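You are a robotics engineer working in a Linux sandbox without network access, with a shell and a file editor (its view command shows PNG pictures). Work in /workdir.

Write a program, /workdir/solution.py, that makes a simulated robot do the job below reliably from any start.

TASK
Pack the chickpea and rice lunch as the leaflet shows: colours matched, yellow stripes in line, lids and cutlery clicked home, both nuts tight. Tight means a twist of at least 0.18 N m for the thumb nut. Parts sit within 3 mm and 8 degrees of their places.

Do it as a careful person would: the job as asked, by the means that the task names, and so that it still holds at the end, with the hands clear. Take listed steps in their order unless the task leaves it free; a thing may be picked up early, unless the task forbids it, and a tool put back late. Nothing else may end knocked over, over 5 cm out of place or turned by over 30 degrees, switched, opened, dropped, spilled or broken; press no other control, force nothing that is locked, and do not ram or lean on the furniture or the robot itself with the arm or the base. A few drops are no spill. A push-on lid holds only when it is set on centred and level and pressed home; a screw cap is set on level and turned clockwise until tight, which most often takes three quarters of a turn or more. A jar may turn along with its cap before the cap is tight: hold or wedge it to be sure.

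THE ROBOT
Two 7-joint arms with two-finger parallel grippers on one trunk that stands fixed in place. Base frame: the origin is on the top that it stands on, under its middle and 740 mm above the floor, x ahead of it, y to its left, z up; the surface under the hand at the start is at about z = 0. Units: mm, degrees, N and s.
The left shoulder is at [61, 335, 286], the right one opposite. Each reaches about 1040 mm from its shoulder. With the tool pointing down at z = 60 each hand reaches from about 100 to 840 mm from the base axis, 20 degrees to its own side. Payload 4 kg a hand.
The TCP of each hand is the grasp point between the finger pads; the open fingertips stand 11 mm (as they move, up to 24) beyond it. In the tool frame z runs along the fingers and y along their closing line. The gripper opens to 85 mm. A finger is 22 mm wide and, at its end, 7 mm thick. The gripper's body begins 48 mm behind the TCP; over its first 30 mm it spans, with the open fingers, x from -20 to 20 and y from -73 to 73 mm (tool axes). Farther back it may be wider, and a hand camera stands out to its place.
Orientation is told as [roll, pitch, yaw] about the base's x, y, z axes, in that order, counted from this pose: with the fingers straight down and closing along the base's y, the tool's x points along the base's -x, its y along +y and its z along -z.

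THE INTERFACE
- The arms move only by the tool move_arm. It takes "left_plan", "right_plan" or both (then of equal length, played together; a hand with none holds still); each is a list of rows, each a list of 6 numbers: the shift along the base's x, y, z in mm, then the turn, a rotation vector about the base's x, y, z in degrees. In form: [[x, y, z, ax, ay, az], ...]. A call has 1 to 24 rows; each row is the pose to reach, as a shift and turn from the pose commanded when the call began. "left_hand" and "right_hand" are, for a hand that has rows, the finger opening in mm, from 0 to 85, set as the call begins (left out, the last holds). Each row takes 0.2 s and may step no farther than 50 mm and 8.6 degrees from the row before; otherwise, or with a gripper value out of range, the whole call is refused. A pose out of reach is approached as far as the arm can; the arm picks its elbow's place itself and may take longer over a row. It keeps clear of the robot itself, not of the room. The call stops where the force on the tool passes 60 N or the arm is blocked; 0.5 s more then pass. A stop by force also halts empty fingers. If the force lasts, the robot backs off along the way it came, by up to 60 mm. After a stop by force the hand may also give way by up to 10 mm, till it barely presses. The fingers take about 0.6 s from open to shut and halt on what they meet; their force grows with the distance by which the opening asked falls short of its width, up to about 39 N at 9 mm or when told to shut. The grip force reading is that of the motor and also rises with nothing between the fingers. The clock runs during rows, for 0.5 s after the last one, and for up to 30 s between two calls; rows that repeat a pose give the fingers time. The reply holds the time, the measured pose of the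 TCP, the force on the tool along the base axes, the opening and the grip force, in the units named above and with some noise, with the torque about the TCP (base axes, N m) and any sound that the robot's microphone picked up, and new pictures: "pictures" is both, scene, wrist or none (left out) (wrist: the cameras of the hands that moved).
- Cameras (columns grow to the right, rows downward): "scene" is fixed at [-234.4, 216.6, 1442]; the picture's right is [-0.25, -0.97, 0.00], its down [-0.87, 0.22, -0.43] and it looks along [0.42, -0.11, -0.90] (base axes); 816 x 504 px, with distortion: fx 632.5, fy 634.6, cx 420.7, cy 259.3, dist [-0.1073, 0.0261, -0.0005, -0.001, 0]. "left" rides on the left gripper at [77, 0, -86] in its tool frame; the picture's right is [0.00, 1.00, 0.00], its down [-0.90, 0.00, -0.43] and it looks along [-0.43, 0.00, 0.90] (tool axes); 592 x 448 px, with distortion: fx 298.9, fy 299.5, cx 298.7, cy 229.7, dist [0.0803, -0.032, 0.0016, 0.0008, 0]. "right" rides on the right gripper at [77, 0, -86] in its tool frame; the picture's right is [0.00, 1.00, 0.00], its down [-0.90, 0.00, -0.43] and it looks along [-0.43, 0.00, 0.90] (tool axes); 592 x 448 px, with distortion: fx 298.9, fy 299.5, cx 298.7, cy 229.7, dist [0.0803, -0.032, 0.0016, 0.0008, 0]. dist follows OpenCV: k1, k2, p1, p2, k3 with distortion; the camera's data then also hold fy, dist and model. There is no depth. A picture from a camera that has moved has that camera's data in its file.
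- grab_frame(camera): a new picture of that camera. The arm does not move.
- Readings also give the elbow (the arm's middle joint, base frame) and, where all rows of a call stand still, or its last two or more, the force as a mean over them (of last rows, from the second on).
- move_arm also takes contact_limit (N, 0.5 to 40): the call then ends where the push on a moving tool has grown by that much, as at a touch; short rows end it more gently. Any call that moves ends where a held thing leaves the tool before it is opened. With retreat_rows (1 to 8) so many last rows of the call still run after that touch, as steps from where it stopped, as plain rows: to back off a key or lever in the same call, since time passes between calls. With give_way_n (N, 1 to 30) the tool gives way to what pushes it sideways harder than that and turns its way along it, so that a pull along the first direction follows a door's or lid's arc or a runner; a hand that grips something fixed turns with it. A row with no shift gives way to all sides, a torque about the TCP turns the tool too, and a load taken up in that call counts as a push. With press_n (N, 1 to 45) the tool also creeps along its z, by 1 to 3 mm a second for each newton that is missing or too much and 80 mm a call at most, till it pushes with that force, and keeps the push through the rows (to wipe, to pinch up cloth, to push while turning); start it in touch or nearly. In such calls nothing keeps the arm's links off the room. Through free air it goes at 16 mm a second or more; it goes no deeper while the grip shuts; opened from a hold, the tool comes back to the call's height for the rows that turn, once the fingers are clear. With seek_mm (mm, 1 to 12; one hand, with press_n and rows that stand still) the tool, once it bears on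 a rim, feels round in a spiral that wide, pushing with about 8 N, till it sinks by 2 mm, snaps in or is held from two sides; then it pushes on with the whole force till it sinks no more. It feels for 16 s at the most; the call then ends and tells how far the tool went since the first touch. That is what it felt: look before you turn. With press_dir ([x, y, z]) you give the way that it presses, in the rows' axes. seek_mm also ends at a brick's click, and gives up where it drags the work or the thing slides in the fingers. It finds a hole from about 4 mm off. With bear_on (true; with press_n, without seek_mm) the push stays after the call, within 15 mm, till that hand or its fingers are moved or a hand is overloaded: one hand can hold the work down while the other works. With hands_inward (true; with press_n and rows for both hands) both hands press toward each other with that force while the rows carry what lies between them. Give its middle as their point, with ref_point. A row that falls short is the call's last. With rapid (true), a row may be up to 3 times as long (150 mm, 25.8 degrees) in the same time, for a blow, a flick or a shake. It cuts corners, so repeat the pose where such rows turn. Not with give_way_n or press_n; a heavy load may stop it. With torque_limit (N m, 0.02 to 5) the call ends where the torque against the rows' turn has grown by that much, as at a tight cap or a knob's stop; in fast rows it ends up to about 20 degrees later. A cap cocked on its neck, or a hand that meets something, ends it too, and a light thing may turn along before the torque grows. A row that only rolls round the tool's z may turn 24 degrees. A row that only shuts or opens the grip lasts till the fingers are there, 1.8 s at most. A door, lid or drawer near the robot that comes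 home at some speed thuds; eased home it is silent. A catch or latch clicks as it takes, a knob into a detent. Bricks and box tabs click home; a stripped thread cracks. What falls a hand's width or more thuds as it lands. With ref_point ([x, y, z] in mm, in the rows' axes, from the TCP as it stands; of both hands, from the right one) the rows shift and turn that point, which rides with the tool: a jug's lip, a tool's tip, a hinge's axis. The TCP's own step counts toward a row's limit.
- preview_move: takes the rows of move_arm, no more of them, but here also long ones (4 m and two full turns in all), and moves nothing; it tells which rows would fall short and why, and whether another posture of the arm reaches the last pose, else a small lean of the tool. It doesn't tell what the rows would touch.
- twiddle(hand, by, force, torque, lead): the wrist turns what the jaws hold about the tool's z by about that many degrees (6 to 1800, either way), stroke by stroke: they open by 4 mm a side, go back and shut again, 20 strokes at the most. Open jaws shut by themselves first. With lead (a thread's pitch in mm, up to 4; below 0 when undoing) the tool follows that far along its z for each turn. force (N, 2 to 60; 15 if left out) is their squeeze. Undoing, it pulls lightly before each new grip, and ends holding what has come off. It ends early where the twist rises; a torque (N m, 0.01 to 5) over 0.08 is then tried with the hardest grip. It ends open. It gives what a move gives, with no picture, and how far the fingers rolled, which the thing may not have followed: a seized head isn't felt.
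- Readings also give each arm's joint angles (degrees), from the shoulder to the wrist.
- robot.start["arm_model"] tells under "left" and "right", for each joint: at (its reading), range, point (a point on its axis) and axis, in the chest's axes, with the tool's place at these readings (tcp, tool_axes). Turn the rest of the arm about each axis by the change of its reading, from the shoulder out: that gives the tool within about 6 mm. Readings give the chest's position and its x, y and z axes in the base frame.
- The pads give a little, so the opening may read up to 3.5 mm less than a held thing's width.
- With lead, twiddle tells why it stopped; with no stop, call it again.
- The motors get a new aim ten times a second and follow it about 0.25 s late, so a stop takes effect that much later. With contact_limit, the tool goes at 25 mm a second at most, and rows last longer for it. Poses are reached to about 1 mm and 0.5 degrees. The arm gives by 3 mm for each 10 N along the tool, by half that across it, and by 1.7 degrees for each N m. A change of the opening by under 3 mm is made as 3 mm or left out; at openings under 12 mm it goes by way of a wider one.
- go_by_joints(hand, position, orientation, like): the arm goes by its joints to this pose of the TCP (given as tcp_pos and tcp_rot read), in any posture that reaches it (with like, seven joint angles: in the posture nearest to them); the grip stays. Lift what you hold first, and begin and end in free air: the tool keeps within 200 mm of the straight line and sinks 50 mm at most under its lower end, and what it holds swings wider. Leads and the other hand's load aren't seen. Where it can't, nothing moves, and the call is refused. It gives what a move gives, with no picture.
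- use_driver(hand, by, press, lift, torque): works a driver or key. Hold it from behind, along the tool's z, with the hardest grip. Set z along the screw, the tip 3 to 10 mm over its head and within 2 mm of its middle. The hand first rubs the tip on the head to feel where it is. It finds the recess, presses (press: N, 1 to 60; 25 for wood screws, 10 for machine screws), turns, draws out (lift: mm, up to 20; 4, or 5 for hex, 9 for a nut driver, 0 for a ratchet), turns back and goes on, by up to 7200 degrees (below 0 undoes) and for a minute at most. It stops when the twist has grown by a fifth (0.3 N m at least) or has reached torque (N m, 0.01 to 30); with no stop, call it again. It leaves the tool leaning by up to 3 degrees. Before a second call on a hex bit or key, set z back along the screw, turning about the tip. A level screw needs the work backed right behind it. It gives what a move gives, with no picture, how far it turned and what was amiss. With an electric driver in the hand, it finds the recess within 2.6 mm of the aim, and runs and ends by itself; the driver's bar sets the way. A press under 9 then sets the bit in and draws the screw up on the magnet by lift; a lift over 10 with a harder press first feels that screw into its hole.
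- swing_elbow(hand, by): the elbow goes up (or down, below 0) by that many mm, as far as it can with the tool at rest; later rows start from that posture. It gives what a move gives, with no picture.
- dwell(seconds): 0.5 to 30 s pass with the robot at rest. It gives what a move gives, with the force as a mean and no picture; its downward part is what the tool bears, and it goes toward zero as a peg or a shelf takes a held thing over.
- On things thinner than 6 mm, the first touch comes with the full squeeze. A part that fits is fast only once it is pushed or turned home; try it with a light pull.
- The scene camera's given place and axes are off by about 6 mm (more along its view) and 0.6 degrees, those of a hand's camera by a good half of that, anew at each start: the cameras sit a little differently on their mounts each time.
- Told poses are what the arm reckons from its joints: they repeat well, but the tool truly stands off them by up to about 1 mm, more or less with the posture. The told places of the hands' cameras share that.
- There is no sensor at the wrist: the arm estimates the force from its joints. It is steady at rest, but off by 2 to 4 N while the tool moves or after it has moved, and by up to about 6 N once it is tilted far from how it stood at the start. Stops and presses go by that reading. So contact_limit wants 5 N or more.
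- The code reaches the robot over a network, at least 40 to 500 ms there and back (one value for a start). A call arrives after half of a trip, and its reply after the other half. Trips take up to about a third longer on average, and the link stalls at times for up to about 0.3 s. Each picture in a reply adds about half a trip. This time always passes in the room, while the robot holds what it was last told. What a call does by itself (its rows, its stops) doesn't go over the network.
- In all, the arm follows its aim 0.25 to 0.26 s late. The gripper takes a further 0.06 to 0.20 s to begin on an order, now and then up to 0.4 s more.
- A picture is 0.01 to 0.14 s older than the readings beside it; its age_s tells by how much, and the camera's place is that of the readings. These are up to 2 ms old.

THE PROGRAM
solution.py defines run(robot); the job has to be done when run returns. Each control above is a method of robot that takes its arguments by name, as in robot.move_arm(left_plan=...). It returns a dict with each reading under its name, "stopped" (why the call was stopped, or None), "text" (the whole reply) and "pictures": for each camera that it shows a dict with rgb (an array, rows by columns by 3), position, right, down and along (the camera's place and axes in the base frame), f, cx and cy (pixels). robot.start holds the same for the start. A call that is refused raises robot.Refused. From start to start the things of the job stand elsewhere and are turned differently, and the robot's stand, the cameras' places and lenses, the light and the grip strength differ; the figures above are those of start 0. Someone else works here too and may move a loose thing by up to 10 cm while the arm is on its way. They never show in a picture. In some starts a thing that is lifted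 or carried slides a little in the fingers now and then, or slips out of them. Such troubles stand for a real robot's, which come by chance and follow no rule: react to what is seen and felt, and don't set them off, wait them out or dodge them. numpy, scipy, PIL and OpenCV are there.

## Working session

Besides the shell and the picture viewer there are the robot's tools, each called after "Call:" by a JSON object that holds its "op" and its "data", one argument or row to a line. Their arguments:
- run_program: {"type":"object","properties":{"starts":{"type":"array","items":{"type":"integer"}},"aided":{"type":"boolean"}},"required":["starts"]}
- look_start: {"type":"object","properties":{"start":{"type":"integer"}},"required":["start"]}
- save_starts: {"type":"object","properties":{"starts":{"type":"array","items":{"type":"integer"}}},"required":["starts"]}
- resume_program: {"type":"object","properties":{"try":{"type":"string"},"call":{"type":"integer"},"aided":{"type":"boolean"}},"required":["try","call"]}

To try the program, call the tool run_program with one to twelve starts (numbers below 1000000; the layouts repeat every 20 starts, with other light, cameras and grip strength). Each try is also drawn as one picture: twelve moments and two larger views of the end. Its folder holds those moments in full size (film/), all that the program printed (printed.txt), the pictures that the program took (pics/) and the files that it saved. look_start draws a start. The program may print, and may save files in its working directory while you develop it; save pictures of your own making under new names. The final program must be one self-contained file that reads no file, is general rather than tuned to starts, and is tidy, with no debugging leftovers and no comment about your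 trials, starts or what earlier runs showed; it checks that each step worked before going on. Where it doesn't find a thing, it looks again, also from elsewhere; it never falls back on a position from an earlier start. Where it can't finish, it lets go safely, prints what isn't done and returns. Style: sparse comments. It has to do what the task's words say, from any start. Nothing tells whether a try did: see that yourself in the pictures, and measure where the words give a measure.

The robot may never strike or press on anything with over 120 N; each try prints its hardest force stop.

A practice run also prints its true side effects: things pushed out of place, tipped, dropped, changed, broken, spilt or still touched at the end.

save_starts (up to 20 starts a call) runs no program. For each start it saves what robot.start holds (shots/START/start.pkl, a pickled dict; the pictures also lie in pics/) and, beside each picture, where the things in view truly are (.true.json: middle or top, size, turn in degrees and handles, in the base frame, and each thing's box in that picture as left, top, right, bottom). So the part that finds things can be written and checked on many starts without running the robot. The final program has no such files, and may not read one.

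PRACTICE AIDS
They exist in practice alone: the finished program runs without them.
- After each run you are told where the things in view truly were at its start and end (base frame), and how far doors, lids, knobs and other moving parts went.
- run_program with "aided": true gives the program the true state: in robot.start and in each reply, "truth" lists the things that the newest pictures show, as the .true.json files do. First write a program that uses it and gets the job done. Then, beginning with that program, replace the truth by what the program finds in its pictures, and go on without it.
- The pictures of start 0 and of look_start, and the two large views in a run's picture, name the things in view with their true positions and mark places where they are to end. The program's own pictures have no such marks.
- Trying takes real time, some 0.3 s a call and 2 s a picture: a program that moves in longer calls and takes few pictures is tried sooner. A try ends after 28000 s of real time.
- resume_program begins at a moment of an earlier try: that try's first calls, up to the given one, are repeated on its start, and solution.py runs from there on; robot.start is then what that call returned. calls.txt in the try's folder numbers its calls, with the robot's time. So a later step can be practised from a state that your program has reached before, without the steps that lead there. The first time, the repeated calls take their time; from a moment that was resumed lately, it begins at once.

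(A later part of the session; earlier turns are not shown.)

```bash
cd /workdir; cat src/job.py
```

```text
# ---------------------------------------------------------------- the job

STEPS = (('tub',), ('lid',), ('shallow',), ('pot',), ('cap',), ('cover',), ('nut',), CUTLERY)
SNAPS = ('lid', 'cap', *CUTLERY)
FIXED, FIRM, SLIDING = [0.01] * 6, (2, 0.5, 0.05, 0.05, 0.05, 1), (3, 0.5, 3, 0.05, 4, 1)
TIGHT = 0.35
HOPS = [(0, 0)] + [(r * np.cos(a), r * np.sin(a)) for r, count in ((1.2, 6), (2.4, 10))
                   for a in np.arange(count) * 2 * np.pi / count]


class Packer(Looker):
    def __init__(self, robot):
        super().__init__(robot)
        self.failures, self.knocks = [], 0
        self.unheard, self.doubts = [], []
        self.rod_views = []
        self.set_aside = False

    # ---- choosing grips and places

    def cost(self, hand, part, pose, opening):
        """How bad it is to have the hand there; infinite where it would touch or has failed twice."""
        failed = sum(h is hand and p is part and distance(pose, at) < 12 and angle(pose, at) < 12 for h, p, at in self.failures)
        least = min(self.room(raised(pose, up), opening, part) for up in (0, 25, 50))
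        return np.inf if least < 1.5 or failed > 1 else 2 * ramp(least, 6, 1.5) + 0.3 * ramp(least, 20, 6) + 1.5 * failed

    def setting(self, hand, part, hold, known=None):
        """The cheapest seat for a part that is held like this."""
        known = {} if known is None else known
        best = (np.inf, None)
        for seat in self.seats(part):
            pose = seat.pose @ inv(hold)
            key = (hand.side, *np.round(pose[:3, :3].ravel(), 2), *np.round(pose[:2, 3]))
            if key not in known:
                known[key] = hand.strain(pose) + 0.5 * hand.strain(raised(pose, 90))
                if part.kind == 'nut' and tilt_of(pose @ DOWN) > 3:
                    known[key] = np.inf
                if known[key] < np.inf:
                    known[key] += self.cost(hand, part, pose, GRIPS[part.kind][0] + 6)
            best = min(best, (known[key] + angle(pose, hand.aim) / 1500 * (hand.load is part), seat), key=lambda b: b[0])
        return best

    def choose(self, part, hands):
        """The cheapest hand and grip, with the seat that they reach, if any."""
        width = GRIPS[part.kind][0]
        offers = [(cost + hand.strain(part.pose @ grip) + 0.5 * (hand.strain(raised(part.pose @ grip, 60)) == np.inf)
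                   + 0.2 * (hand is not self.busy), hand, grip) for hand in hands for cost, grip in grips(part)]
        best, known = (np.inf, None, None, None), {}
        for cost, hand, grip in sorted(offers, key=lambda offer: offer[0]):
            if cost >= best[0]:
                break
            lift = max(0, 1.5 - self.headroom(part.pose @ grip, width))
            grip = raised(grip, min(lift, 2))
            cost += lift / 3 + self.cost(hand, part, part.pose @ grip, width + 12)
            if cost < best[0]:
                extra, seat = self.setting(hand, part, inv(grip), known)
                best = min(best, (cost + min(extra, 8), hand, grip, seat), key=lambda b: b[0])
        return best

    def clearing(self, hand):
        """A free spot on the mat where the load can be put down and taken anew."""
        part, chart = hand.load, self.ground.chart
        free = self.ground.mat.copy()
        for other in self.standing():
            free &= ~chart.footprint(other, other.pose)
        space = CELL * cv2.distanceTransform(np.uint8(free), cv2.DIST_L2, 5)
        points = np.vstack([part.skin[::4] * share for share in (1, 0.6, 0.2)])
        onward = [min((h.ease(seat.pose) for seat in self.seats(part)), default=0) for h in self.hands]
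        offers = []
        for x, y, yaw in product(range(230, 560, 25), range(-300, 600, 25), range(0, 360, 30)):
            place = shift(x, y, MAT) @ turn(z=yaw)
            room, pose = space[chart.cells(apply(place, points))].min(), place @ inv(hand.hold)
            if room > 10:
                again = min(h.ease(pose) + cost for h, cost in zip(self.hands, onward))
                offers.append((hand.strain(pose) + min(again, 8) + 2 * ramp(room, 70, 10)
                               + distance(place, self.deep.pose) / 500 + distance(pose, hand.aim) / 1000, place))
        for cost, place in sorted(offers, key=lambda offer: offer[0]):
            if cost + self.cost(hand, part, place @ inv(hand.hold), GRIPS[part.kind][0] + 12) < np.inf:
                return place
        raise Trouble(f'there is no room to put the {part.name} down')

    @contextmanager
    def attempt(self, hand, part, pose):
        """Counts any trouble against this pose of the hand."""
        try:
            yield
        except Trouble:
            self.failures.append((hand, part, pose))
            raise

    # ---- taking

    def fetch(self, parts):
        """Goes for the easiest of the parts; tells whether a hand can get at any."""
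        _, hand, grip, seat, part = min(((*self.choose(p, self.hands), p) for p in parts), key=lambda choice: choice[0])
        if hand is None:
            return False
        note('=====', part.name, _, hand.side, grip, seat is not None)
        with self.attempt(hand, part, part.pose @ grip):
            self.rod_views = []
            if seat and part.colour == 'teal':
                over = tool(*self.deep.pose[:2, 3], ROD_TOP, yaw_of(seat.pose @ grip))
                self.rod_views = [self.travel(hand, self.viewpoint(hand, over, 110, -15), 85, look=True)]
            self.inspect(hand, part, grip)
            _, hand, grip, seat = self.choose(part, [hand])
        if hand:
            with self.attempt(hand, part, part.pose @ grip):
                self.grasp(hand, part, grip)
        return True

    def make_room(self, part):
        """Takes a neighbour away from a part that no hand can get at, or else has the part looked at anew."""
        self.failures = []
        near = [p for p in self.standing(part) if p not in self.packed
                and distance(p.pose, part.pose) < p.radius + part.radius + 30]
        note('make room', part.name, [p.name for p in near])
        if near and self.fetch(near):
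            self.set_aside = True
        else:
            part.lose(part.pose)

    def inspect(self, hand, part, grip):
        """Measures the part from two near views on the way down to it."""
        views = [self.travel(hand, self.viewpoint(hand, part.pose @ grip, 110, 45), 85, look=True)]
        obstacles = self.obstacles(part, part.pose)
        part.pose, support = fit(part, views, part.pose, (8, 8, 1, 1, 1, 8), (8, 4, 2), obstacles)
        if support > 0.3:
            views.append(self.travel(hand, self.viewpoint(hand, part.pose @ grip, 60, -10), look=True))
            part.pose, support = self.measure(part, views, obstacles)
        if support < 0.45:
            part.lose(part.pose)
            raise Trouble(f'the {part.name} is not where it was')

    def grasp(self, hand, part, grip):
        width, pose = GRIPS[part.kind][0], part.pose @ grip
        self.travel(hand, raised(pose, 60), width + 14)
        away = hand.route(tool(*self.deep.pose[:2, 3], 250, 0), lambda at: at[2, 3] > 150)
        if not hand.reaches([hand.aim, pose]) or not hand.reaches(away[:4]):
            raise Trouble(f'the {hand.side} arm cannot lift the {part.name} like this')
        hand.go(raised(pose, 25))
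        stopped = hand.play(paced([hand.aim, pose], 6) + [pose], look=True, contact_limit=8)
        if stopped and distance(hand.pose, pose) > 5.5:
            part.lose(part.pose)
            raise Trouble(f'the fingers met something at the {part.name}')
        seen, support = fit(part, [hand.view()], part.pose, (2, 2, 0.05, 0.05, 0.05, 2), (5, 3, 1.5), self.obstacles(part, pose))
        note('before', inv(part.pose) @ seen, support, bool(stopped), distance(hand.pose, pose))
        if support < 0.3 or distance(seen, part.pose) > 4:
            part.lose(part.pose)
            raise Trouble(f'the {part.name} is not between the fingers')
        hand.play([raised(hand.aim, 1.5 if stopped else 0)] * 3, 0, look=True)
        note('grip', part.name, hand.read('finger_gap'), hand.read('grip_force'), hand.read('force'))
        if not max(width / 2, width - 4) < hand.read('finger_gap') < width + 4:
            hand.play([hand.aim] * 2, min(width + 14, 85))
            part.lose(part.pose)
            raise Trouble(f'the grip missed the {part.name}')
        off = inv(hand.pose) @ part.pose @ grip
        hand.load, hand.hold = part, twist(off[:3, 3] * (1, 0, 1), rotvec(off) * (0, 1, 0)) @ inv(grip)
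        part.lose(part.pose)
        hand.hold, support = hand.fit_load(hand.view(), FIRM, (3, 1.5, 1))
        note('held', (hand.hold @ grip)[:3, 3], support)
        self.set_aside = hand.read('finger_gap') > width + 1.2 or part.kind == 'nut' and tilt_of(part.last) > 1
        if hand.feel(raised(hand.aim, 25), 18, 4):
            self.release(hand)
            raise Trouble(f'the {part.name} is caught')

    def check_hold(self, hand, view):
        """Follows a load that has slid in the fingers; tells whether it is still held well enough."""
        _, still = hand.fit_load(view, FIXED, (1,))
        firm, support = hand.fit_load(view, FIRM, (2, 1, 1))
        free, best = max((hand.fit_load(view, SLIDING, (4, 2, 1, 1), sunk) for sunk in (0, -3, 3, 7)), key=lambda f: f[1])
        note('hold', still, firm[:3, 3] - hand.hold[:3, 3], support, free[:3, 3] - hand.hold[:3, 3], angle(free, hand.hold), best)
        slid = still < 0.5 * best or still < 0.15
        if slid or hand.load.period and best > support + 0.12:
            hand.hold = free
        elif support > still + 0.08:
            hand.hold = firm
        view.load = [(solid, view.tool @ hand.hold) for solid in hand.load.solids]
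        self.set_aside |= slid
        return not self.set_aside

    # ---- setting

    def release(self, hand):
        part, hand.load = hand.load, None
        part.pose = hand.pose @ hand.hold
        hand.play([hand.aim] * 2, GRIPS[part.kind][0] + 7)
        hand.go(raised(hand.aim, 30), step=15)

    def put_down(self, hand):
        part = hand.load
        pose = self.clearing(hand) @ inv(hand.hold)
        note('put down', part.name, pose)
        with self.attempt(hand, part, pose):
            self.travel(hand, raised(pose, 60))
            hand.go(raised(pose, 15), step=20)
            hand.feel(raised(pose, -12), 6)
        self.release(hand)
        part.pose = levelled(part.pose, MAT)

    def set_back(self, hand):
        hand.feel(raised(hand.aim, -5 - (hand.pose @ hand.hold)[2, 3]), 6, 4)
        self.release(hand)

    def outlook(self, hand, seat):
        """A pose over the seat from which the camera sees it past the load."""
        view, offers = copy.copy(hand.seen), []
        for x, y in ((0, 0), (-35, 0), (-60, 0), (15, 30), (15, -30), (15, 70), (15, -70)):
            with suppress(Trouble):
                view.tool = self.viewpoint(hand, seat.pose @ inv(hand.hold) @ shift(x, y), seat.entry + 20)
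                view.load = [(solid, view.tool @ hand.hold) for solid in hand.load.solids]
                near = apply(seat.host.pose, seat.guide.skin)
                near = near[np.linalg.norm(near - seat.pose[:3, 3], axis=1) < hand.load.radius + 30]
                merit = np.sqrt(np.mean(view.within(view.project(near)) & ~view.hidden(near, ())))
                merit += np.sqrt(shown(view, self.deep, self.deep.pose, ())) - np.hypot(x, y) / 400
                offers.append((merit, view.tool))
        if not offers:
            raise Trouble('there is no room over the box')
        return max(offers, key=lambda offer: offer[0])[1]

    def deliver(self, hand):
        part = hand.load
        seat = self.setting(hand, part, hand.hold)[1]
        if seat is None or self.box_moved or self.set_aside:
            return self.put_down(hand)
        with self.attempt(hand, part, seat.pose @ inv(hand.hold)):
            views = [self.travel(hand, self.outlook(hand, seat), look=True)]
            if not self.check_hold(hand, views[0]) or self.setting(hand, part, hand.hold)[1] is None:
                return self.put_down(hand)
            self.box_moved = not self.measure_box(views)
            if self.box_moved:
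                raise Trouble('the box is not where it was')
            views.append(self.travel(hand, raised(seat.pose, seat.entry + 8) @ inv(hand.hold), look=True))
            if not self.check_hold(hand, views[1]):
                return self.put_down(hand)
            self.measure_box(views)
            self.measure_seat(self.rod_views + views, seat)
            self.lower(hand, seat)
        if part.kind == 'nut':
            return self.run_down(hand, seat)
        home = part.kind not in SNAPS or self.press(hand)
        self.release(hand)
        self.check_seat(hand, part, seat)
        if not home:
            self.unheard.append(part)
            if self.unheard.count(part) < 3:
                self.packed.remove(part)
                raise Trouble(f'the {part.name} did not click home')
            self.doubts.append(f'the {part.name} was not heard to click home')

    def lower(self, hand, seat):
        """Lets the load down into its seat, and feels round for the way in where it stands on an edge."""
        kind = hand.load.kind
        rest = {'lid': 4.5, 'cap': 4.5, 'fork': 6, 'spoon': 6, 'nut': 8}.get(kind, 3)

        def height():
            return (inv(seat.pose) @ hand.pose @ hand.hold)[2, 3]

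        for x, y in HOPS:
            goal = shift(x, y) @ seat.pose @ inv(hand.hold)
            above = raised(goal, seat.entry + 2.5)
            hand.follow([hand.aim, raised(hand.aim, max(0, above[2, 3] - hand.aim[2, 3])), above], step=8)
            if not hand.feel(raised(goal, max(seat.entry - 5, 0)), 6, 1) and seat.entry > 20:
                hand.feel(raised(goal, 5), 8, 4)
            note('  hop', x, y, inv(seat.pose) @ hand.pose @ hand.hold, hand.read('force'))
            if height() < seat.entry - 2.5 and not hand.heard:
                hand.feel(raised(goal, -8), 7, 1.5)
                note('  down', inv(seat.pose) @ hand.pose @ hand.hold, hand.read('force'))
            if height() < rest or hand.heard:
                return
        self.set_aside = True
        hand.go(raised(hand.aim, seat.entry + 10 - height()), step=8)
        raise Trouble(f'the {hand.load.name} does not go into its place')

    def press(self, hand):
        """Presses the load home, harder each time; tells whether it was heard to snap."""
        for force in (14, 24, 34):
            if hand.heard:
                break
            hand.feel(raised(hand.aim, -force - 6), force)
            note('  press', force, hand.pose @ hand.hold, hand.heard)
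        return hand.heard

    def check_seat(self, hand, part, seat):
        """Counts the part as packed once a picture shows it in its place."""
        part.pose = seat.pose
        over = tool(*seat.pose[:3, 3], yaw_of(hand.aim))
        for up, back in ((100, 0), (140, 40)):
            view = self.travel(hand, self.viewpoint(hand, over, up, back), 85, look=True)
            self.packed.append(part)
            self.measure_box([view])
            self.packed.pop()
            pose, support = fit(part, [view], seat.pose, SEATED, (3, 1.5, 1), self.obstacles(part, seat.pose))
            note('RESULT', part.name, inv(seat.pose) @ pose, support)
            if support > 0.4 and distance(pose, seat.pose) < 3:
                part.pose = pose
                self.packed.append(part)
                return
        part.lose(seat.pose)
        raise Trouble(f'the {part.name} is not seen in its place')

    # ---- the nuts

    def upright(self, hand, nut, roll):
        """The hand over a rod, with its fingertips just above the cover's ear."""
        x, y = nut.pose[:2, 3]
        z = MAT + DEEP + SHALLOW + EAR + 5 + fingertip(GRIPS['nut'][0])
        return tool(x, y, z, hand.polar(tool(x, y, z, 0))[1] + roll)

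    def roll_to(self, hand, nut, roll):
        hand.roll(hand.wound() - roll)
        hand.go(self.upright(hand, nut, roll), step=5)

    def run_down(self, hand, seat):
        """Spins a nut most of the way down. Tightened alone, it would lever the cover off the other rod."""
        nut, width = hand.load, GRIPS['nut'][0]
        hand.load, nut.pose = None, shift(*(hand.pose @ hand.hold)[:2, 3], seat.pose[2, 3] + 2)
        left = 4.5 * 360
        for _ in range(12):
            start = hand.wound()
            hand.roll(np.clip(start - 75, 5, left), torque_limit=0.5)
            left -= start - hand.wound()
            note('    turned', left, hand.read('force'), hand.read('moment'), hand.pose, hand.read('joint angles'))
            hand.play([hand.aim], width + 9)
            if left < 20:
                break
            self.roll_to(hand, nut, 285)
            hand.play([hand.aim], 0)
            if abs(hand.read('finger_gap') - width) > 3.5:
                hand.play([hand.aim], width + 14)
                hand.go(raised(hand.aim, 40), step=15)
                nut.lose(nut.pose)
                raise Trouble('the nut has come off its rod')
        self.packed.append(nut)
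        hand.go(raised(hand.aim, 40), width + 12, step=15)

    def tighten(self, nut):
        """Twists a nut tight; tells how far the fingers rolled until then."""
        width = GRIPS['nut'][0]
        if self.box_moved:
            self.find_box()
        hand = min(self.hands, key=lambda h: h.ease(nut.pose) + 0.3 * (h is not self.busy))
        view = self.travel(hand, self.viewpoint(hand, self.upright(hand, nut, 240), 55, 10), 85, look=True)
        self.box_moved = not self.measure_box([view])
        ear = self.deep.pose @ shift(np.sign(apply(inv(self.deep.pose), nut.pose[:3, 3])[0]) * ROD)
        guess = shift(*ear[:2, 3], nut.pose[2, 3])
        nut.pose, support = fit(nut, [view], guess, (0.7, 0.7, 3, 0.01, 0.01, 0.01), (4, 2, 1))
        note('nut', guess, nut.pose, support)
        if self.box_moved or support < 0.35:
            nut.pose = guess
            raise Trouble('the nut is not seen on its rod')
        pose = self.upright(hand, nut, 240)
        hand.go(raised(pose, 25), width + 14)
        stopped, turned = hand.play(paced([hand.aim, pose], 6), contact_limit=8), 0.0
        while not stopped and turned < 8 * 360:
            self.roll_to(hand, nut, 240)
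            hand.take(self.robot.twiddle(hand=hand.side, by=180, torque=TIGHT, lead=1.0), moved=True)
            stopped, turned = hand.reply['stopped'], turned + max(hand.reply['fingers rolled'], 1)
            note('  twiddle', hand.reply['fingers rolled'], hand.reply['strokes'], stopped, hand.pose, hand.wound(), hand.read('joint angles'), hand.read('moment'))
        hand.play([hand.aim], width + 14)
        hand.go(raised(hand.aim, 40), step=15)
        if 'torque asked' not in (stopped or ''):
            raise Trouble('the nut did not get tight')
        return turned

    def tighten_both(self):
        """Tightens the nuts in turn until one is found still tight after the other."""
        nuts, tight = self.packed[:-3:-1], 0
        for k in range(8):
            try:
                turned = self.tighten(nuts[k % 2])
                note('===== tighten', turned)
                tight += 1
                if tight > 2 and turned < 60:
                    return
            except (Trouble, self.robot.Refused) as trouble:
                self.report(trouble)
                tight = 0
        if tight < 2:
            self.doubts.append('the nuts are not both tight')

    # ---- the steps

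    def report(self, trouble):
        note('TROUBLE', trouble)
        self.knocks += isinstance(trouble, Blocked)
        if self.knocks > 3:
            raise trouble
        print(f'{trouble}; trying again')

    def install(self, parts):
        """Packs one of these parts."""
        for _ in range(24):
            try:
                if self.busy.load:
                    self.deliver(self.busy)
                elif self.box_moved:
                    self.find_box()
                elif lost := [p for p in parts if p.pose is None]:
                    self.locate(lost[0])
                elif not self.fetch(parts):
                    self.make_room(parts[0])
            except (Trouble, self.robot.Refused) as trouble:
                self.report(trouble)
            if self.packed[-1] in parts:
                return
        raise Trouble(f'the {parts[0].name} could not be packed')

    def pack(self):
        self.take_stock()
        for kinds in STEPS:
            while parts := [p for p in self.loose() if p.kind in kinds]:
                self.install(parts)
            if kinds == ('nut',):
                self.tighten_both()

    def finish(self):
        """Puts down what is still held and takes the hand away."""
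        hand = self.busy
        for way in (self.put_down, self.set_back, self.release):
            if hand and hand.load:
                with suppress(Trouble, self.robot.Refused):
                    way(hand)
        if hand:
            with suppress(Trouble, self.robot.Refused):
                self.travel(hand, hand.park)


def run(robot):
    packer = Packer(robot)
    try:
        packer.pack()
    except (Trouble, robot.Refused) as trouble:
        print(f'Giving up: {trouble}.')
    packer.finish()
    undone = [f'the {part.name} is not packed' for part in packer.loose()] + packer.doubts
    print('Not done: ' + '; '.join(undone) + '.' if undone else 'The lunch is packed.')
```

```bash
cd /workdir; cat src/vis.py src/find.py
```

```text
# ---------------------------------------------------------------- pictures

CAMERA = shift(76.8, 0, -86.3) @ np.array([[0, -0.9026, -0.4305, 0], [1, 0, 0, 0], [0, -0.4305, 0.9026, 0], [0, 0, 0, 1]])
HUES = {'red': (-38, 22, 0.30), 'orange': (28, 69, 0.33), 'yellow': (71, 112, 0.36), 'green': (122, 172, 0.33),
        'teal': (176, 218, 0.30), 'blue': (222, 268, 0.40)}


def ramp(value, start, end):
    return np.clip((value - start) / (end - start), 0, 1)


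def tones(rgb):
    """Red over green, green over blue and brightness, as logarithms."""
    log = np.log(np.asarray(rgb, np.float32) + 6)
    return np.stack([log[..., 0] - log[..., 1], log[..., 1] - log[..., 2], log.mean(-1)], -1)


def likeness(tone, colour):
    """How much tones, taken relative to the mat's, look like the colour."""
    a, b, light = tone[..., 0], tone[..., 1], tone[..., 2]
    if colour in HUES:
        start, end, strength = HUES[colour]
        off = np.abs(wrap(np.degrees(np.arctan2(b, a)) - (start + end) / 2))
        return ramp(off - (end - start) / 2, 5, -5) * ramp(np.hypot(a, b), strength - 0.1, strength + 0.1)
    if colour == 'steel':
        return ramp(a, -0.25, -0.12) * ramp(light, -0.7, -0.4)
    if colour == 'cream':
        return ramp(light, 0.25, 0.45) * ramp(a, 0.15, 0.05)
    if colour == 'mat':
        return ramp(np.hypot(a, b), 0.11, 0.06) * ramp(np.abs(light + 0.2), 0.6, 0.45)
    if colour == 'wood':
        return ramp(a, 0.06, 0.12) * ramp(np.hypot(a - 0.15, b - 0.05), 0.25, 0.18)
    if colour == 'paper':
        return ramp(np.hypot(a + 0.05, b + 0.1), 0.25, 0.18) * ramp(light, 0.15, 0.3)
    grey = ramp(np.hypot(a + 0.1, b + 0.16), 0.34, 0.2)
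    if colour == 'white':
        return grey * ramp(light - 2.5 * np.clip(b, -0.15, 0.1), 0.15, 0.55)
    return grey * ramp(light + 1.5 * np.clip(b, -0.2, 0), -0.4, -0.7)


class View:
    """A picture of a hand's camera. The mount is the hand's own array, so calibration reaches earlier views."""

    def __init__(self, picture, tcp, gap, mount, mat):
        self.rgb = np.asarray(picture['rgb'], np.float32)
        self.focal = np.array([picture['f'], picture.get('fy', picture['f'])])
        self.centre = np.array([picture['cx'], picture['cy']])
        self.dist = np.asarray(picture.get('dist', np.zeros(5)), float)
        axes = np.stack([picture['right'], picture['down'], picture['along']], 1)
        self.tool = shift(*tcp)
        self.tool[:3, :3] = Rotation.from_matrix(axes @ CAMERA[:3, :3].T).as_matrix()
        self.gap, self.mount = int(round(gap)), mount
        self.mat = self.mat_tone(mat)
        self.masks, self.load = {}, []

    def mat_tone(self, usual):
        tone = tones(cv2.resize(self.rgb[:int(0.58 * len(self.rgb))], None, fx=0.2, fy=0.2,
                                interpolation=cv2.INTER_AREA)).reshape(-1, 3)
        found = np.array(usual, float)
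        for width in (0.07, 0.05, 0.04):
            near = np.hypot(*(tone[:, :2] - found[:2]).T) < width
            if near.mean() < 0.08:
                return np.array(usual, float)
            found = np.r_[np.median(tone[near, :2], 0), np.percentile(tone[near, 2], 60)]
        return found

    @property
    def pose(self):
        return self.tool @ CAMERA @ twist(self.mount[:3], self.mount[3:])

    def pixels(self, q):
        """Pixels of points given in the camera's frame."""
        depth = np.maximum(q[..., 2], 1.0)
        x, y = np.clip(q[..., 0] / depth, -1.5, 1.5), np.clip(q[..., 1] / depth, -1.5, 1.5)
        k1, k2, p1, p2, k3 = self.dist
        r = x * x + y * y
        gain = 1 + r * (k1 + r * (k2 + r * k3))
        return np.stack([x * gain + 2 * p1 * x * y + p2 * (r + 2 * x * x),
                         y * gain + 2 * p2 * x * y + p1 * (r + 2 * y * y)], -1) * self.focal + self.centre

    def project(self, points):
        return self.pixels(apply(inv(self.pose), points))

    def within(self, uv, border=3):
        size = np.array(self.rgb.shape[1::-1])
        return ((uv > border) & (uv < size - 1 - border)).all(-1)

    def sample(self, uv, image=None):
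        uv = np.asarray(uv, np.float32)
        flat = uv.reshape(-1, uv.shape[-2], 2)
        image = self.rgb if image is None else image
        out = cv2.remap(image, flat[..., 0], flat[..., 1], cv2.INTER_LINEAR, borderMode=cv2.BORDER_REPLICATE)
        return out.reshape(uv.shape[:-1] + image.shape[2:])

    def mask(self, colour):
        """An image of how much each pixel looks like the colour, or is clear of the hand."""
        if colour not in self.masks:
            if colour == 'clear':
                image = np.ones(self.rgb.shape[:2], np.float32)
                for solid in gripper(self.gap)[:-3]:
                    hull = cv2.convexHull(np.round(self.project(apply(self.tool, solid.skin()))).astype(np.int32))
                    cv2.fillConvexPoly(image, hull, 0)
                image = cv2.erode(image, np.ones((17, 17)))
            elif colour == 'grain':
                tone = tones(self.rgb) - self.mat
                down, across = np.gradient(cv2.GaussianBlur(tone[..., 2], (0, 0), 1))
                a, b, c = (cv2.GaussianBlur(k, (0, 0), 2.5) for k in (down * down, down * across, across * across))
                speckle = np.sqrt(np.maximum((a + c) / 2 - np.hypot((a - c) / 2, b), 0))
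                off = np.linalg.norm((cv2.blur(tone, (5, 5)) - (0.04, 0.07, -0.05)) * (1, 1, 0.4), axis=-1)
                image = ramp(speckle - np.median(speckle), 0.006, 0.016) * ramp(off, 0.2, 0.12)
            else:
                image = likeness(tones(cv2.GaussianBlur(self.rgb, (0, 0), 0.7)) - self.mat, colour)
            self.masks[colour] = np.uint8(255 * image + 0.5)
        return self.masks[colour] / np.float32(255)

    def clear(self, uv):
        return self.within(uv) * self.sample(uv, self.mask('clear'))

    def hidden(self, points, obstacles, grow=1.0):
        """Which points the hand, its load or the obstacles, pairs of a solid and its pose, hide."""
        eye = self.pose[:3, 3]
        rays = points - eye
        length = np.linalg.norm(rays, axis=1)
        out = np.zeros(len(points), bool)
        for solid, pose, margin in ([(s, self.tool, grow) for s in gripper(self.gap)[:-3]]
                                    + [(s, p, 0.3) for s, p in [*obstacles, *self.load] if not s.hole]):
            to = apply(pose, solid.middle) - eye
            along = np.clip(rays @ to / length, 0, length)
            near = ~out & (to @ to - 2 * along * (rays @ to) / length + along ** 2 < (solid.radius + margin + 1) ** 2)
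            if near.any():
                out[near] = solid.hides(pose, points[near], eye, margin)
        return out


class Sighting:
    """The edges of a part that one view should show, and the edges that its picture does show near them."""

    def __init__(self, view, part, pose, obstacles=(), grow=1.0):
        self.view = view
        eye = apply(inv(pose), view.pose[:3, 3])
        found = []
        for solid in part.solids:
            if solid.colour:
                points, tangents, outward, kinds = solid.edges(eye)
                world = apply(pose, points)
                keep = view.within(view.project(world))
                if keep.any():
                    others = [(s, pose) for s in part.solids if s is not solid and not (solid.hole and s.at is solid.at)]
                    keep[keep] = ~view.hidden(world[keep], others + list(obstacles), grow)
                found.append([f[keep] for f in (points, tangents, outward, kinds, np.full(len(keep), solid.colour, 'U6'))])
        self.points, self.tangents, self.outward, self.kinds, self.colours = (np.concatenate(f) for f in zip(*found))
        self.expected = len(self.points)
        self.foods = [c for c in part.looks if c not in (part.colour, 'grain')]

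    def search(self, placed, reach):
        """Lists the likely edges across each model edge; placed takes the part into the camera's frame."""
        view = self.view
        self.start = view.pixels(apply(placed, self.points))
        along = view.pixels(apply(placed, self.points + 0.1 * self.tangents)) - self.start
        along /= np.linalg.norm(along, axis=1, keepdims=True) + 1e-12
        out = view.pixels(apply(placed, self.points + 0.1 * self.outward)) - self.start
        self.normals = np.c_[along[:, 1], -along[:, 0]]
        self.normals *= np.where((self.normals * out).sum(1) < 0, -1, 1)[:, None]
        steps = np.arange(-reach - 2, reach + 2.1, 0.5)
        line = self.start[:, None] + steps[None, :, None] * self.normals[:, None]
        colour = sum(view.sample(line + k * along[:, None]) for k in (-1.2, 0, 1.2)) / 3
        tone = tones(colour) - view.mat
        food = np.max([np.zeros(tone.shape[:2])] + [likeness(tone, name) for name in self.foods], 0)
        like = food.copy()
        for name in set(self.colours):
            rows = self.colours == name
            like[rows] = np.maximum(like[rows], likeness(tone[rows], name))
        linear = (colour / 255) ** GAMMA
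        slope = (linear[:, 5:-3] - linear[:, 3:-5]) + 0.5 * (linear[:, 6:-2] - linear[:, 2:-6])
        scale = np.maximum(linear[:, 6:-2], linear[:, 2:-6]).mean(-1) + 0.02
        rate = np.linalg.norm(slope, axis=-1)
        inside = np.maximum(like[:, :-8], like[:, 2:-6])
        outside = like[:, 8:]
        darker = ramp(-slope.sum(-1) / (rate + 1e-9), 0, 1)
        kinds = self.kinds[:, None]
        lip = np.maximum(inside * np.maximum(darker, 1 - outside), food[:, 8:] * (1 - food[:, :-8]))
        match = np.where(kinds == LIP, lip, inside * np.where(kinds == CREASE, darker, 1 - 0.6 * outside))
        contrast = rate / scale
        merit = contrast ** 2 / (contrast ** 2 + 0.2 ** 2) * (0.08 + 0.92 * match)
        peak = (rate[:, 1:-1] >= rate[:, :-2]) & (rate[:, 1:-1] > rate[:, 2:])
        merit = merit[:, 1:-1] * peak * (0.4 + 0.6 * rate[:, 1:-1] / (rate.max(1, keepdims=True) + 1e-9))
        best = np.argsort(-merit, 1)[:, :4]
        a, b, c = (np.take_along_axis(rate, best + k, 1) for k in range(3))
        self.offsets = steps[5:-5][best] + 0.5 * np.clip(0.5 * (a - c) / np.minimum(a - 2 * b + c, -1e-9), -0.5, 0.5)
        self.merits = np.take_along_axis(merit, best, 1)

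    def travel(self, placed):
        return ((self.view.pixels(apply(placed, self.points)) - self.start) * self.normals).sum(1)

    def pull(self, travel, blur):
        """For each edge point, how far the picture's edge lies from it and how much that counts."""
        miss = self.offsets - travel[:, None]
        weight = self.merits * np.exp(-0.5 * (miss / blur) ** 2)
        total = weight.sum(1)
        return (weight * miss).sum(1) / (total + 1e-9), total / (total + 0.25) * np.where(self.kinds == FOOT, 0.5, 1)

    def support(self, placed):
        miss = self.offsets - self.travel(placed)[:, None]
        return (np.minimum(self.merits / 0.5, 1) * np.exp(-0.5 * miss ** 2)).max(1)


GAMMA = 1.5


def align(look, place, spread, stages):
    """Fits parameters, whose prior is 0 +- spread, so that model edges meet the pictures' edges.

    look(x) gives the sightings, place(x) for each of them the part's pose in the camera's frame.
    Returns the parameters, the mean support of the edge points and their number."""
    x, spread = np.zeros(len(spread)), np.asarray(spread, float)
    for blur in stages:
        sightings = look(x)
        used = [k for k, s in enumerate(sightings) if s.expected]
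        if not used:
            return x, 0.0, 0
        placed = place(x)
        for k in used:
            sightings[k].search(placed[k], np.ceil(2.2 * blur + 1))

        def travels(at):
            poses = place(at)
            return [sightings[k].travel(poses[k]) for k in used]

        origin, base = x.copy(), travels(x)
        slopes = np.stack([np.concatenate(travels(x + 0.01 * e)) - np.concatenate(base) for e in np.eye(len(x))], 1) / 0.01
        cuts = np.cumsum([len(b) for b in base])[:-1]
        for _ in range(8):
            now = np.split(np.concatenate(base) + slopes @ (x - origin), cuts)
            miss, weight = (np.concatenate(v) for v in zip(*(sightings[k].pull(t, blur) for k, t in zip(used, now))))
            weight = weight / max(blur, 1.2) ** 2
            x = x + np.linalg.solve(slopes.T * weight @ slopes + np.diag(spread ** -2), slopes.T @ (weight * miss) - x / spread ** 2)
    placed = place(x)
    support = np.concatenate([sightings[k].support(placed[k]) for k in used])
    return x, support.mean(), len(support)
# ---------------------------------------------------------------- finding things

CELL = 2.0
TABLE = (90.0, 720.0, -480.0, 780.0)
FLAT = (8, 8, 0.05, 0.03, 0.03, 8)
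FREE = (8, 8, 4, 8, 8, 8)


class Chart:
    """A top-down map, drawn from several views."""

    def __init__(self, views, bounds=TABLE):
        self.views, self.corner = views, np.array(bounds[::2])
        self.x, self.y = np.meshgrid(np.arange(*bounds[:2], CELL), np.arange(*bounds[2:], CELL), indexing='ij')
        self.layers = {}

    def layer(self, z):
        """For each view, the cells' pixels at this height and how much they count."""
        if z not in self.layers:
            self.layers = dict(list(self.layers.items())[-1:])
            points = np.stack([self.x, self.y, np.full_like(self.x, z)], -1)
            self.layers[z] = []
            for view in self.views:
                uv = view.project(points).astype(np.float32)
                sight = view.pose[:3, 3] - points
                steep = sight[..., 2] / np.linalg.norm(sight, axis=-1)
                self.layers[z].append((uv, (view.clear(uv) * steep ** 4).astype(np.float16)))
        return self.layers[z]

    def map(self, colours, levels):
        """Where the views show one of the colours at all these heights."""
        total, weights = np.zeros(self.x.shape, np.float32), np.full(self.x.shape, 1e-3, np.float32)
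        for view, *layers in zip(self.views, *(self.layer(z) for z in levels)):
            image = np.minimum(sum(view.mask(c) for c in colours), 1)
            weight = np.min([np.float32(weight) for _, weight in layers], 0)
            total += weight * np.min([view.sample(uv, image) for uv, _ in layers], 0)
            weights += weight
        return total / weights

    def cells(self, points):
        index = np.round((np.asarray(points)[..., :2] - self.corner) / CELL).astype(int)
        return tuple(np.moveaxis(np.clip(index, 0, np.array(self.x.shape) - 1), -1, 0))

    def footprint(self, part, pose, grow=0.0):
        image = np.zeros(self.x.shape, np.uint8)
        hull = cv2.convexHull(np.stack(self.cells(apply(pose, part.skin))[::-1], 1).astype(np.int32))
        cv2.fillConvexPoly(image, hull, 1)
        if grow:
            cv2.polylines(image, [hull], True, 1, int(2 * grow / CELL))
        return image > 0

    def candidates(self, part, taken, level=MAT, count=4):
        """Poses on this level where the map looks most like the part."""
        levels = [level + part.height - 4] + [level + 3] * (part.height > 20 and part.looks != ('grain',))
        image = self.map(part.looks, levels) * ~taken
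        half = int(part.radius / CELL) + 7
        yaws = np.arange(0, 180 if part.colour == 'teal' else max(part.period, 1), 600 / max(part.radius, 60))
        scores = []
        for yaw in yaws:
            shape = np.zeros((2 * half + 1, 2 * half + 1), np.uint8)
            for solid in part.solids:
                corners = apply(turn(z=yaw) @ solid.at, np.c_[solid.outline, np.zeros(len(solid.outline))])
                cv2.fillConvexPoly(shape, np.round(16 * (corners[:, 1::-1] / CELL + half)).astype(np.int32), 1, shift=4)
            band = cv2.dilate(shape, cv2.getStructuringElement(cv2.MORPH_ELLIPSE, (9, 9))) - shape
            scores.append(cv2.filter2D(image, -1, shape / shape.sum() - band / band.sum(), borderType=cv2.BORDER_CONSTANT))
        scores = np.array(scores)
        best, found = scores.max(0), []
        while len(found) < count and best.max() > 0.15:
            cell = np.unravel_index(best.argmax(), best.shape)
            pose = shift(self.x[cell], self.y[cell], level) @ turn(z=yaws[scores[:, cell[0], cell[1]].argmax()])
            found.append((best[cell], pose))
            best[np.hypot(self.x - pose[0, 3], self.y - pose[1, 3]) < max(0.8 * part.radius, 25)] = 0
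        return found


def fit(part, views, guess, spread, stages, obstacles=()):
    """The part's pose that suits the views best, and how well the pictures bear it out."""
    middle = shift(z=part.height / 2)
    cameras = [inv(v.pose) for v in views]

    def pose(x):
        return guess @ middle @ twist(x[:3], x[3:]) @ inv(middle)

    x, support, count = align(lambda x: [Sighting(v, part, pose(x), obstacles) for v in views],
                              lambda x: [c @ pose(x) for c in cameras], spread, stages)
    return pose(x), support * ramp(count, 0, 15)


def shown(view, part, pose, obstacles):
    """The share of the part that the view can show."""
    points = apply(pose, part.skin[::max(1, len(part.skin) // 24)])
    return np.mean(view.within(view.project(points)) & ~view.hidden(points, obstacles, 3))


def best_views(views, part, pose, obstacles, count=3):
    """The views of one hand that show most of the part."""
    merits = [shown(view, part, pose, obstacles) ** 2 / distance(view.pose, pose) for view in views]
    order = np.argsort(merits)[::-1]
    first = views[order[0]]
    return [views[k] for k in order if views[k].mount is first.mount and merits[k] >= 0.5 * merits[order[0]]][:count]


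def marks(part, views, pose):
    """How well the coloured marks on a tier or the cover agree with the pose."""
    total = 0.0
    for solid in part.solids:
        if solid.colour not in (None, 'teal'):
            points = apply(pose @ solid.at, np.c_[solid.points - 1.3 * solid.normals, np.full(len(solid.points), solid.high)])
            total += sum(v.sample(v.project(points)[None], v.mask(solid.colour)).mean() for v in views)
    return total


def search(chart, wanted, known, taken, levels=(MAT,)):
    """Gives poses to those wanted parts that the chart's views show on these levels; the surest go first."""
    obstacles = [(s, p.pose) for p in known for s in p.solids[:1]]
    taken = taken.copy()
    for part in known:
        taken |= chart.footprint(part, part.pose) & (MAT in levels)
    offers = []
    for part in wanted:
        for score, guess in (offer for level in levels for offer in chart.candidates(part, taken, level)):
            views = best_views(chart.views, part, guess, obstacles)
            if part.colour == 'teal':
                pose = fit(part, views, guess, FLAT, (6, 3), obstacles)[0]
                pose = max((pose, pose @ turn(z=180)), key=lambda p: marks(part, views, p))
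                pose, support = fit(part, views, pose, FLAT, (3, 1.5), obstacles)
                support += 0.2
            else:
                pose, support = fit(part, views, guess, FREE, (4, 2, 1), obstacles)
            if support > 0.45 and support + score > 0.85:
                offers.append((support + 0.3 * score, part, pose))
    for _, part, pose in sorted(offers, key=lambda offer: -offer[0]):
        shape = chart.footprint(part, pose)
        if part.pose is None and taken[shape].mean() < 0.3:
            part.pose = pose
            taken |= shape


class Ground:
    """The mat, the bare table and the leaflet, as the first survey shows them."""

    def __init__(self, chart):
        self.chart = Chart([])
        self.bare = cv2.medianBlur(chart.map(('wood',), (MAT,)), 5) > 0.6
        self.leaflet, self.behind = [], np.zeros(chart.x.shape, bool)
        paper = cv2.morphologyEx(np.uint8(chart.map(('paper',), (MAT,)) > 0.4), cv2.MORPH_CLOSE, np.ones((5, 5)))
        count, labels, stats, _ = cv2.connectedComponentsWithStats(paper)
        widest = 1 + stats[1:, cv2.CC_STAT_WIDTH].argmax() if count > 1 else 0
        if widest and stats[widest, cv2.CC_STAT_WIDTH] * CELL > 250:
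            sheet = labels == widest
            foot = np.percentile(np.where(sheet, chart.x, np.inf).min(0)[sheet.any(0)], 30)
            edge = chart.y[sheet & (np.abs(chart.x - foot - 6) < 7)]
            left, right = edge.max(), min(edge.min(), edge.max() - 420)
            profile = [(foot, 0), (foot + 200, 0), (foot + 200, 290), (foot + 90, 290)]
            self.leaflet = [(Solid(profile, -left, -right, at=turn(x=90)), np.eye(4))]
            self.behind = (chart.x > foot) & (chart.y < left + 0.5 * (chart.x - foot))
        patches = cv2.morphologyEx(np.uint8(chart.map(('mat',), (MAT,)) > 0.4), cv2.MORPH_OPEN, np.ones((9, 9)))
        self.mat = (cv2.morphologyEx(patches, cv2.MORPH_CLOSE, np.ones((75, 75))) > 0) & ~self.bare & ~self.behind

    def level(self, points):
        return np.where(self.bare[self.chart.cells(points)], 0, MAT)
```

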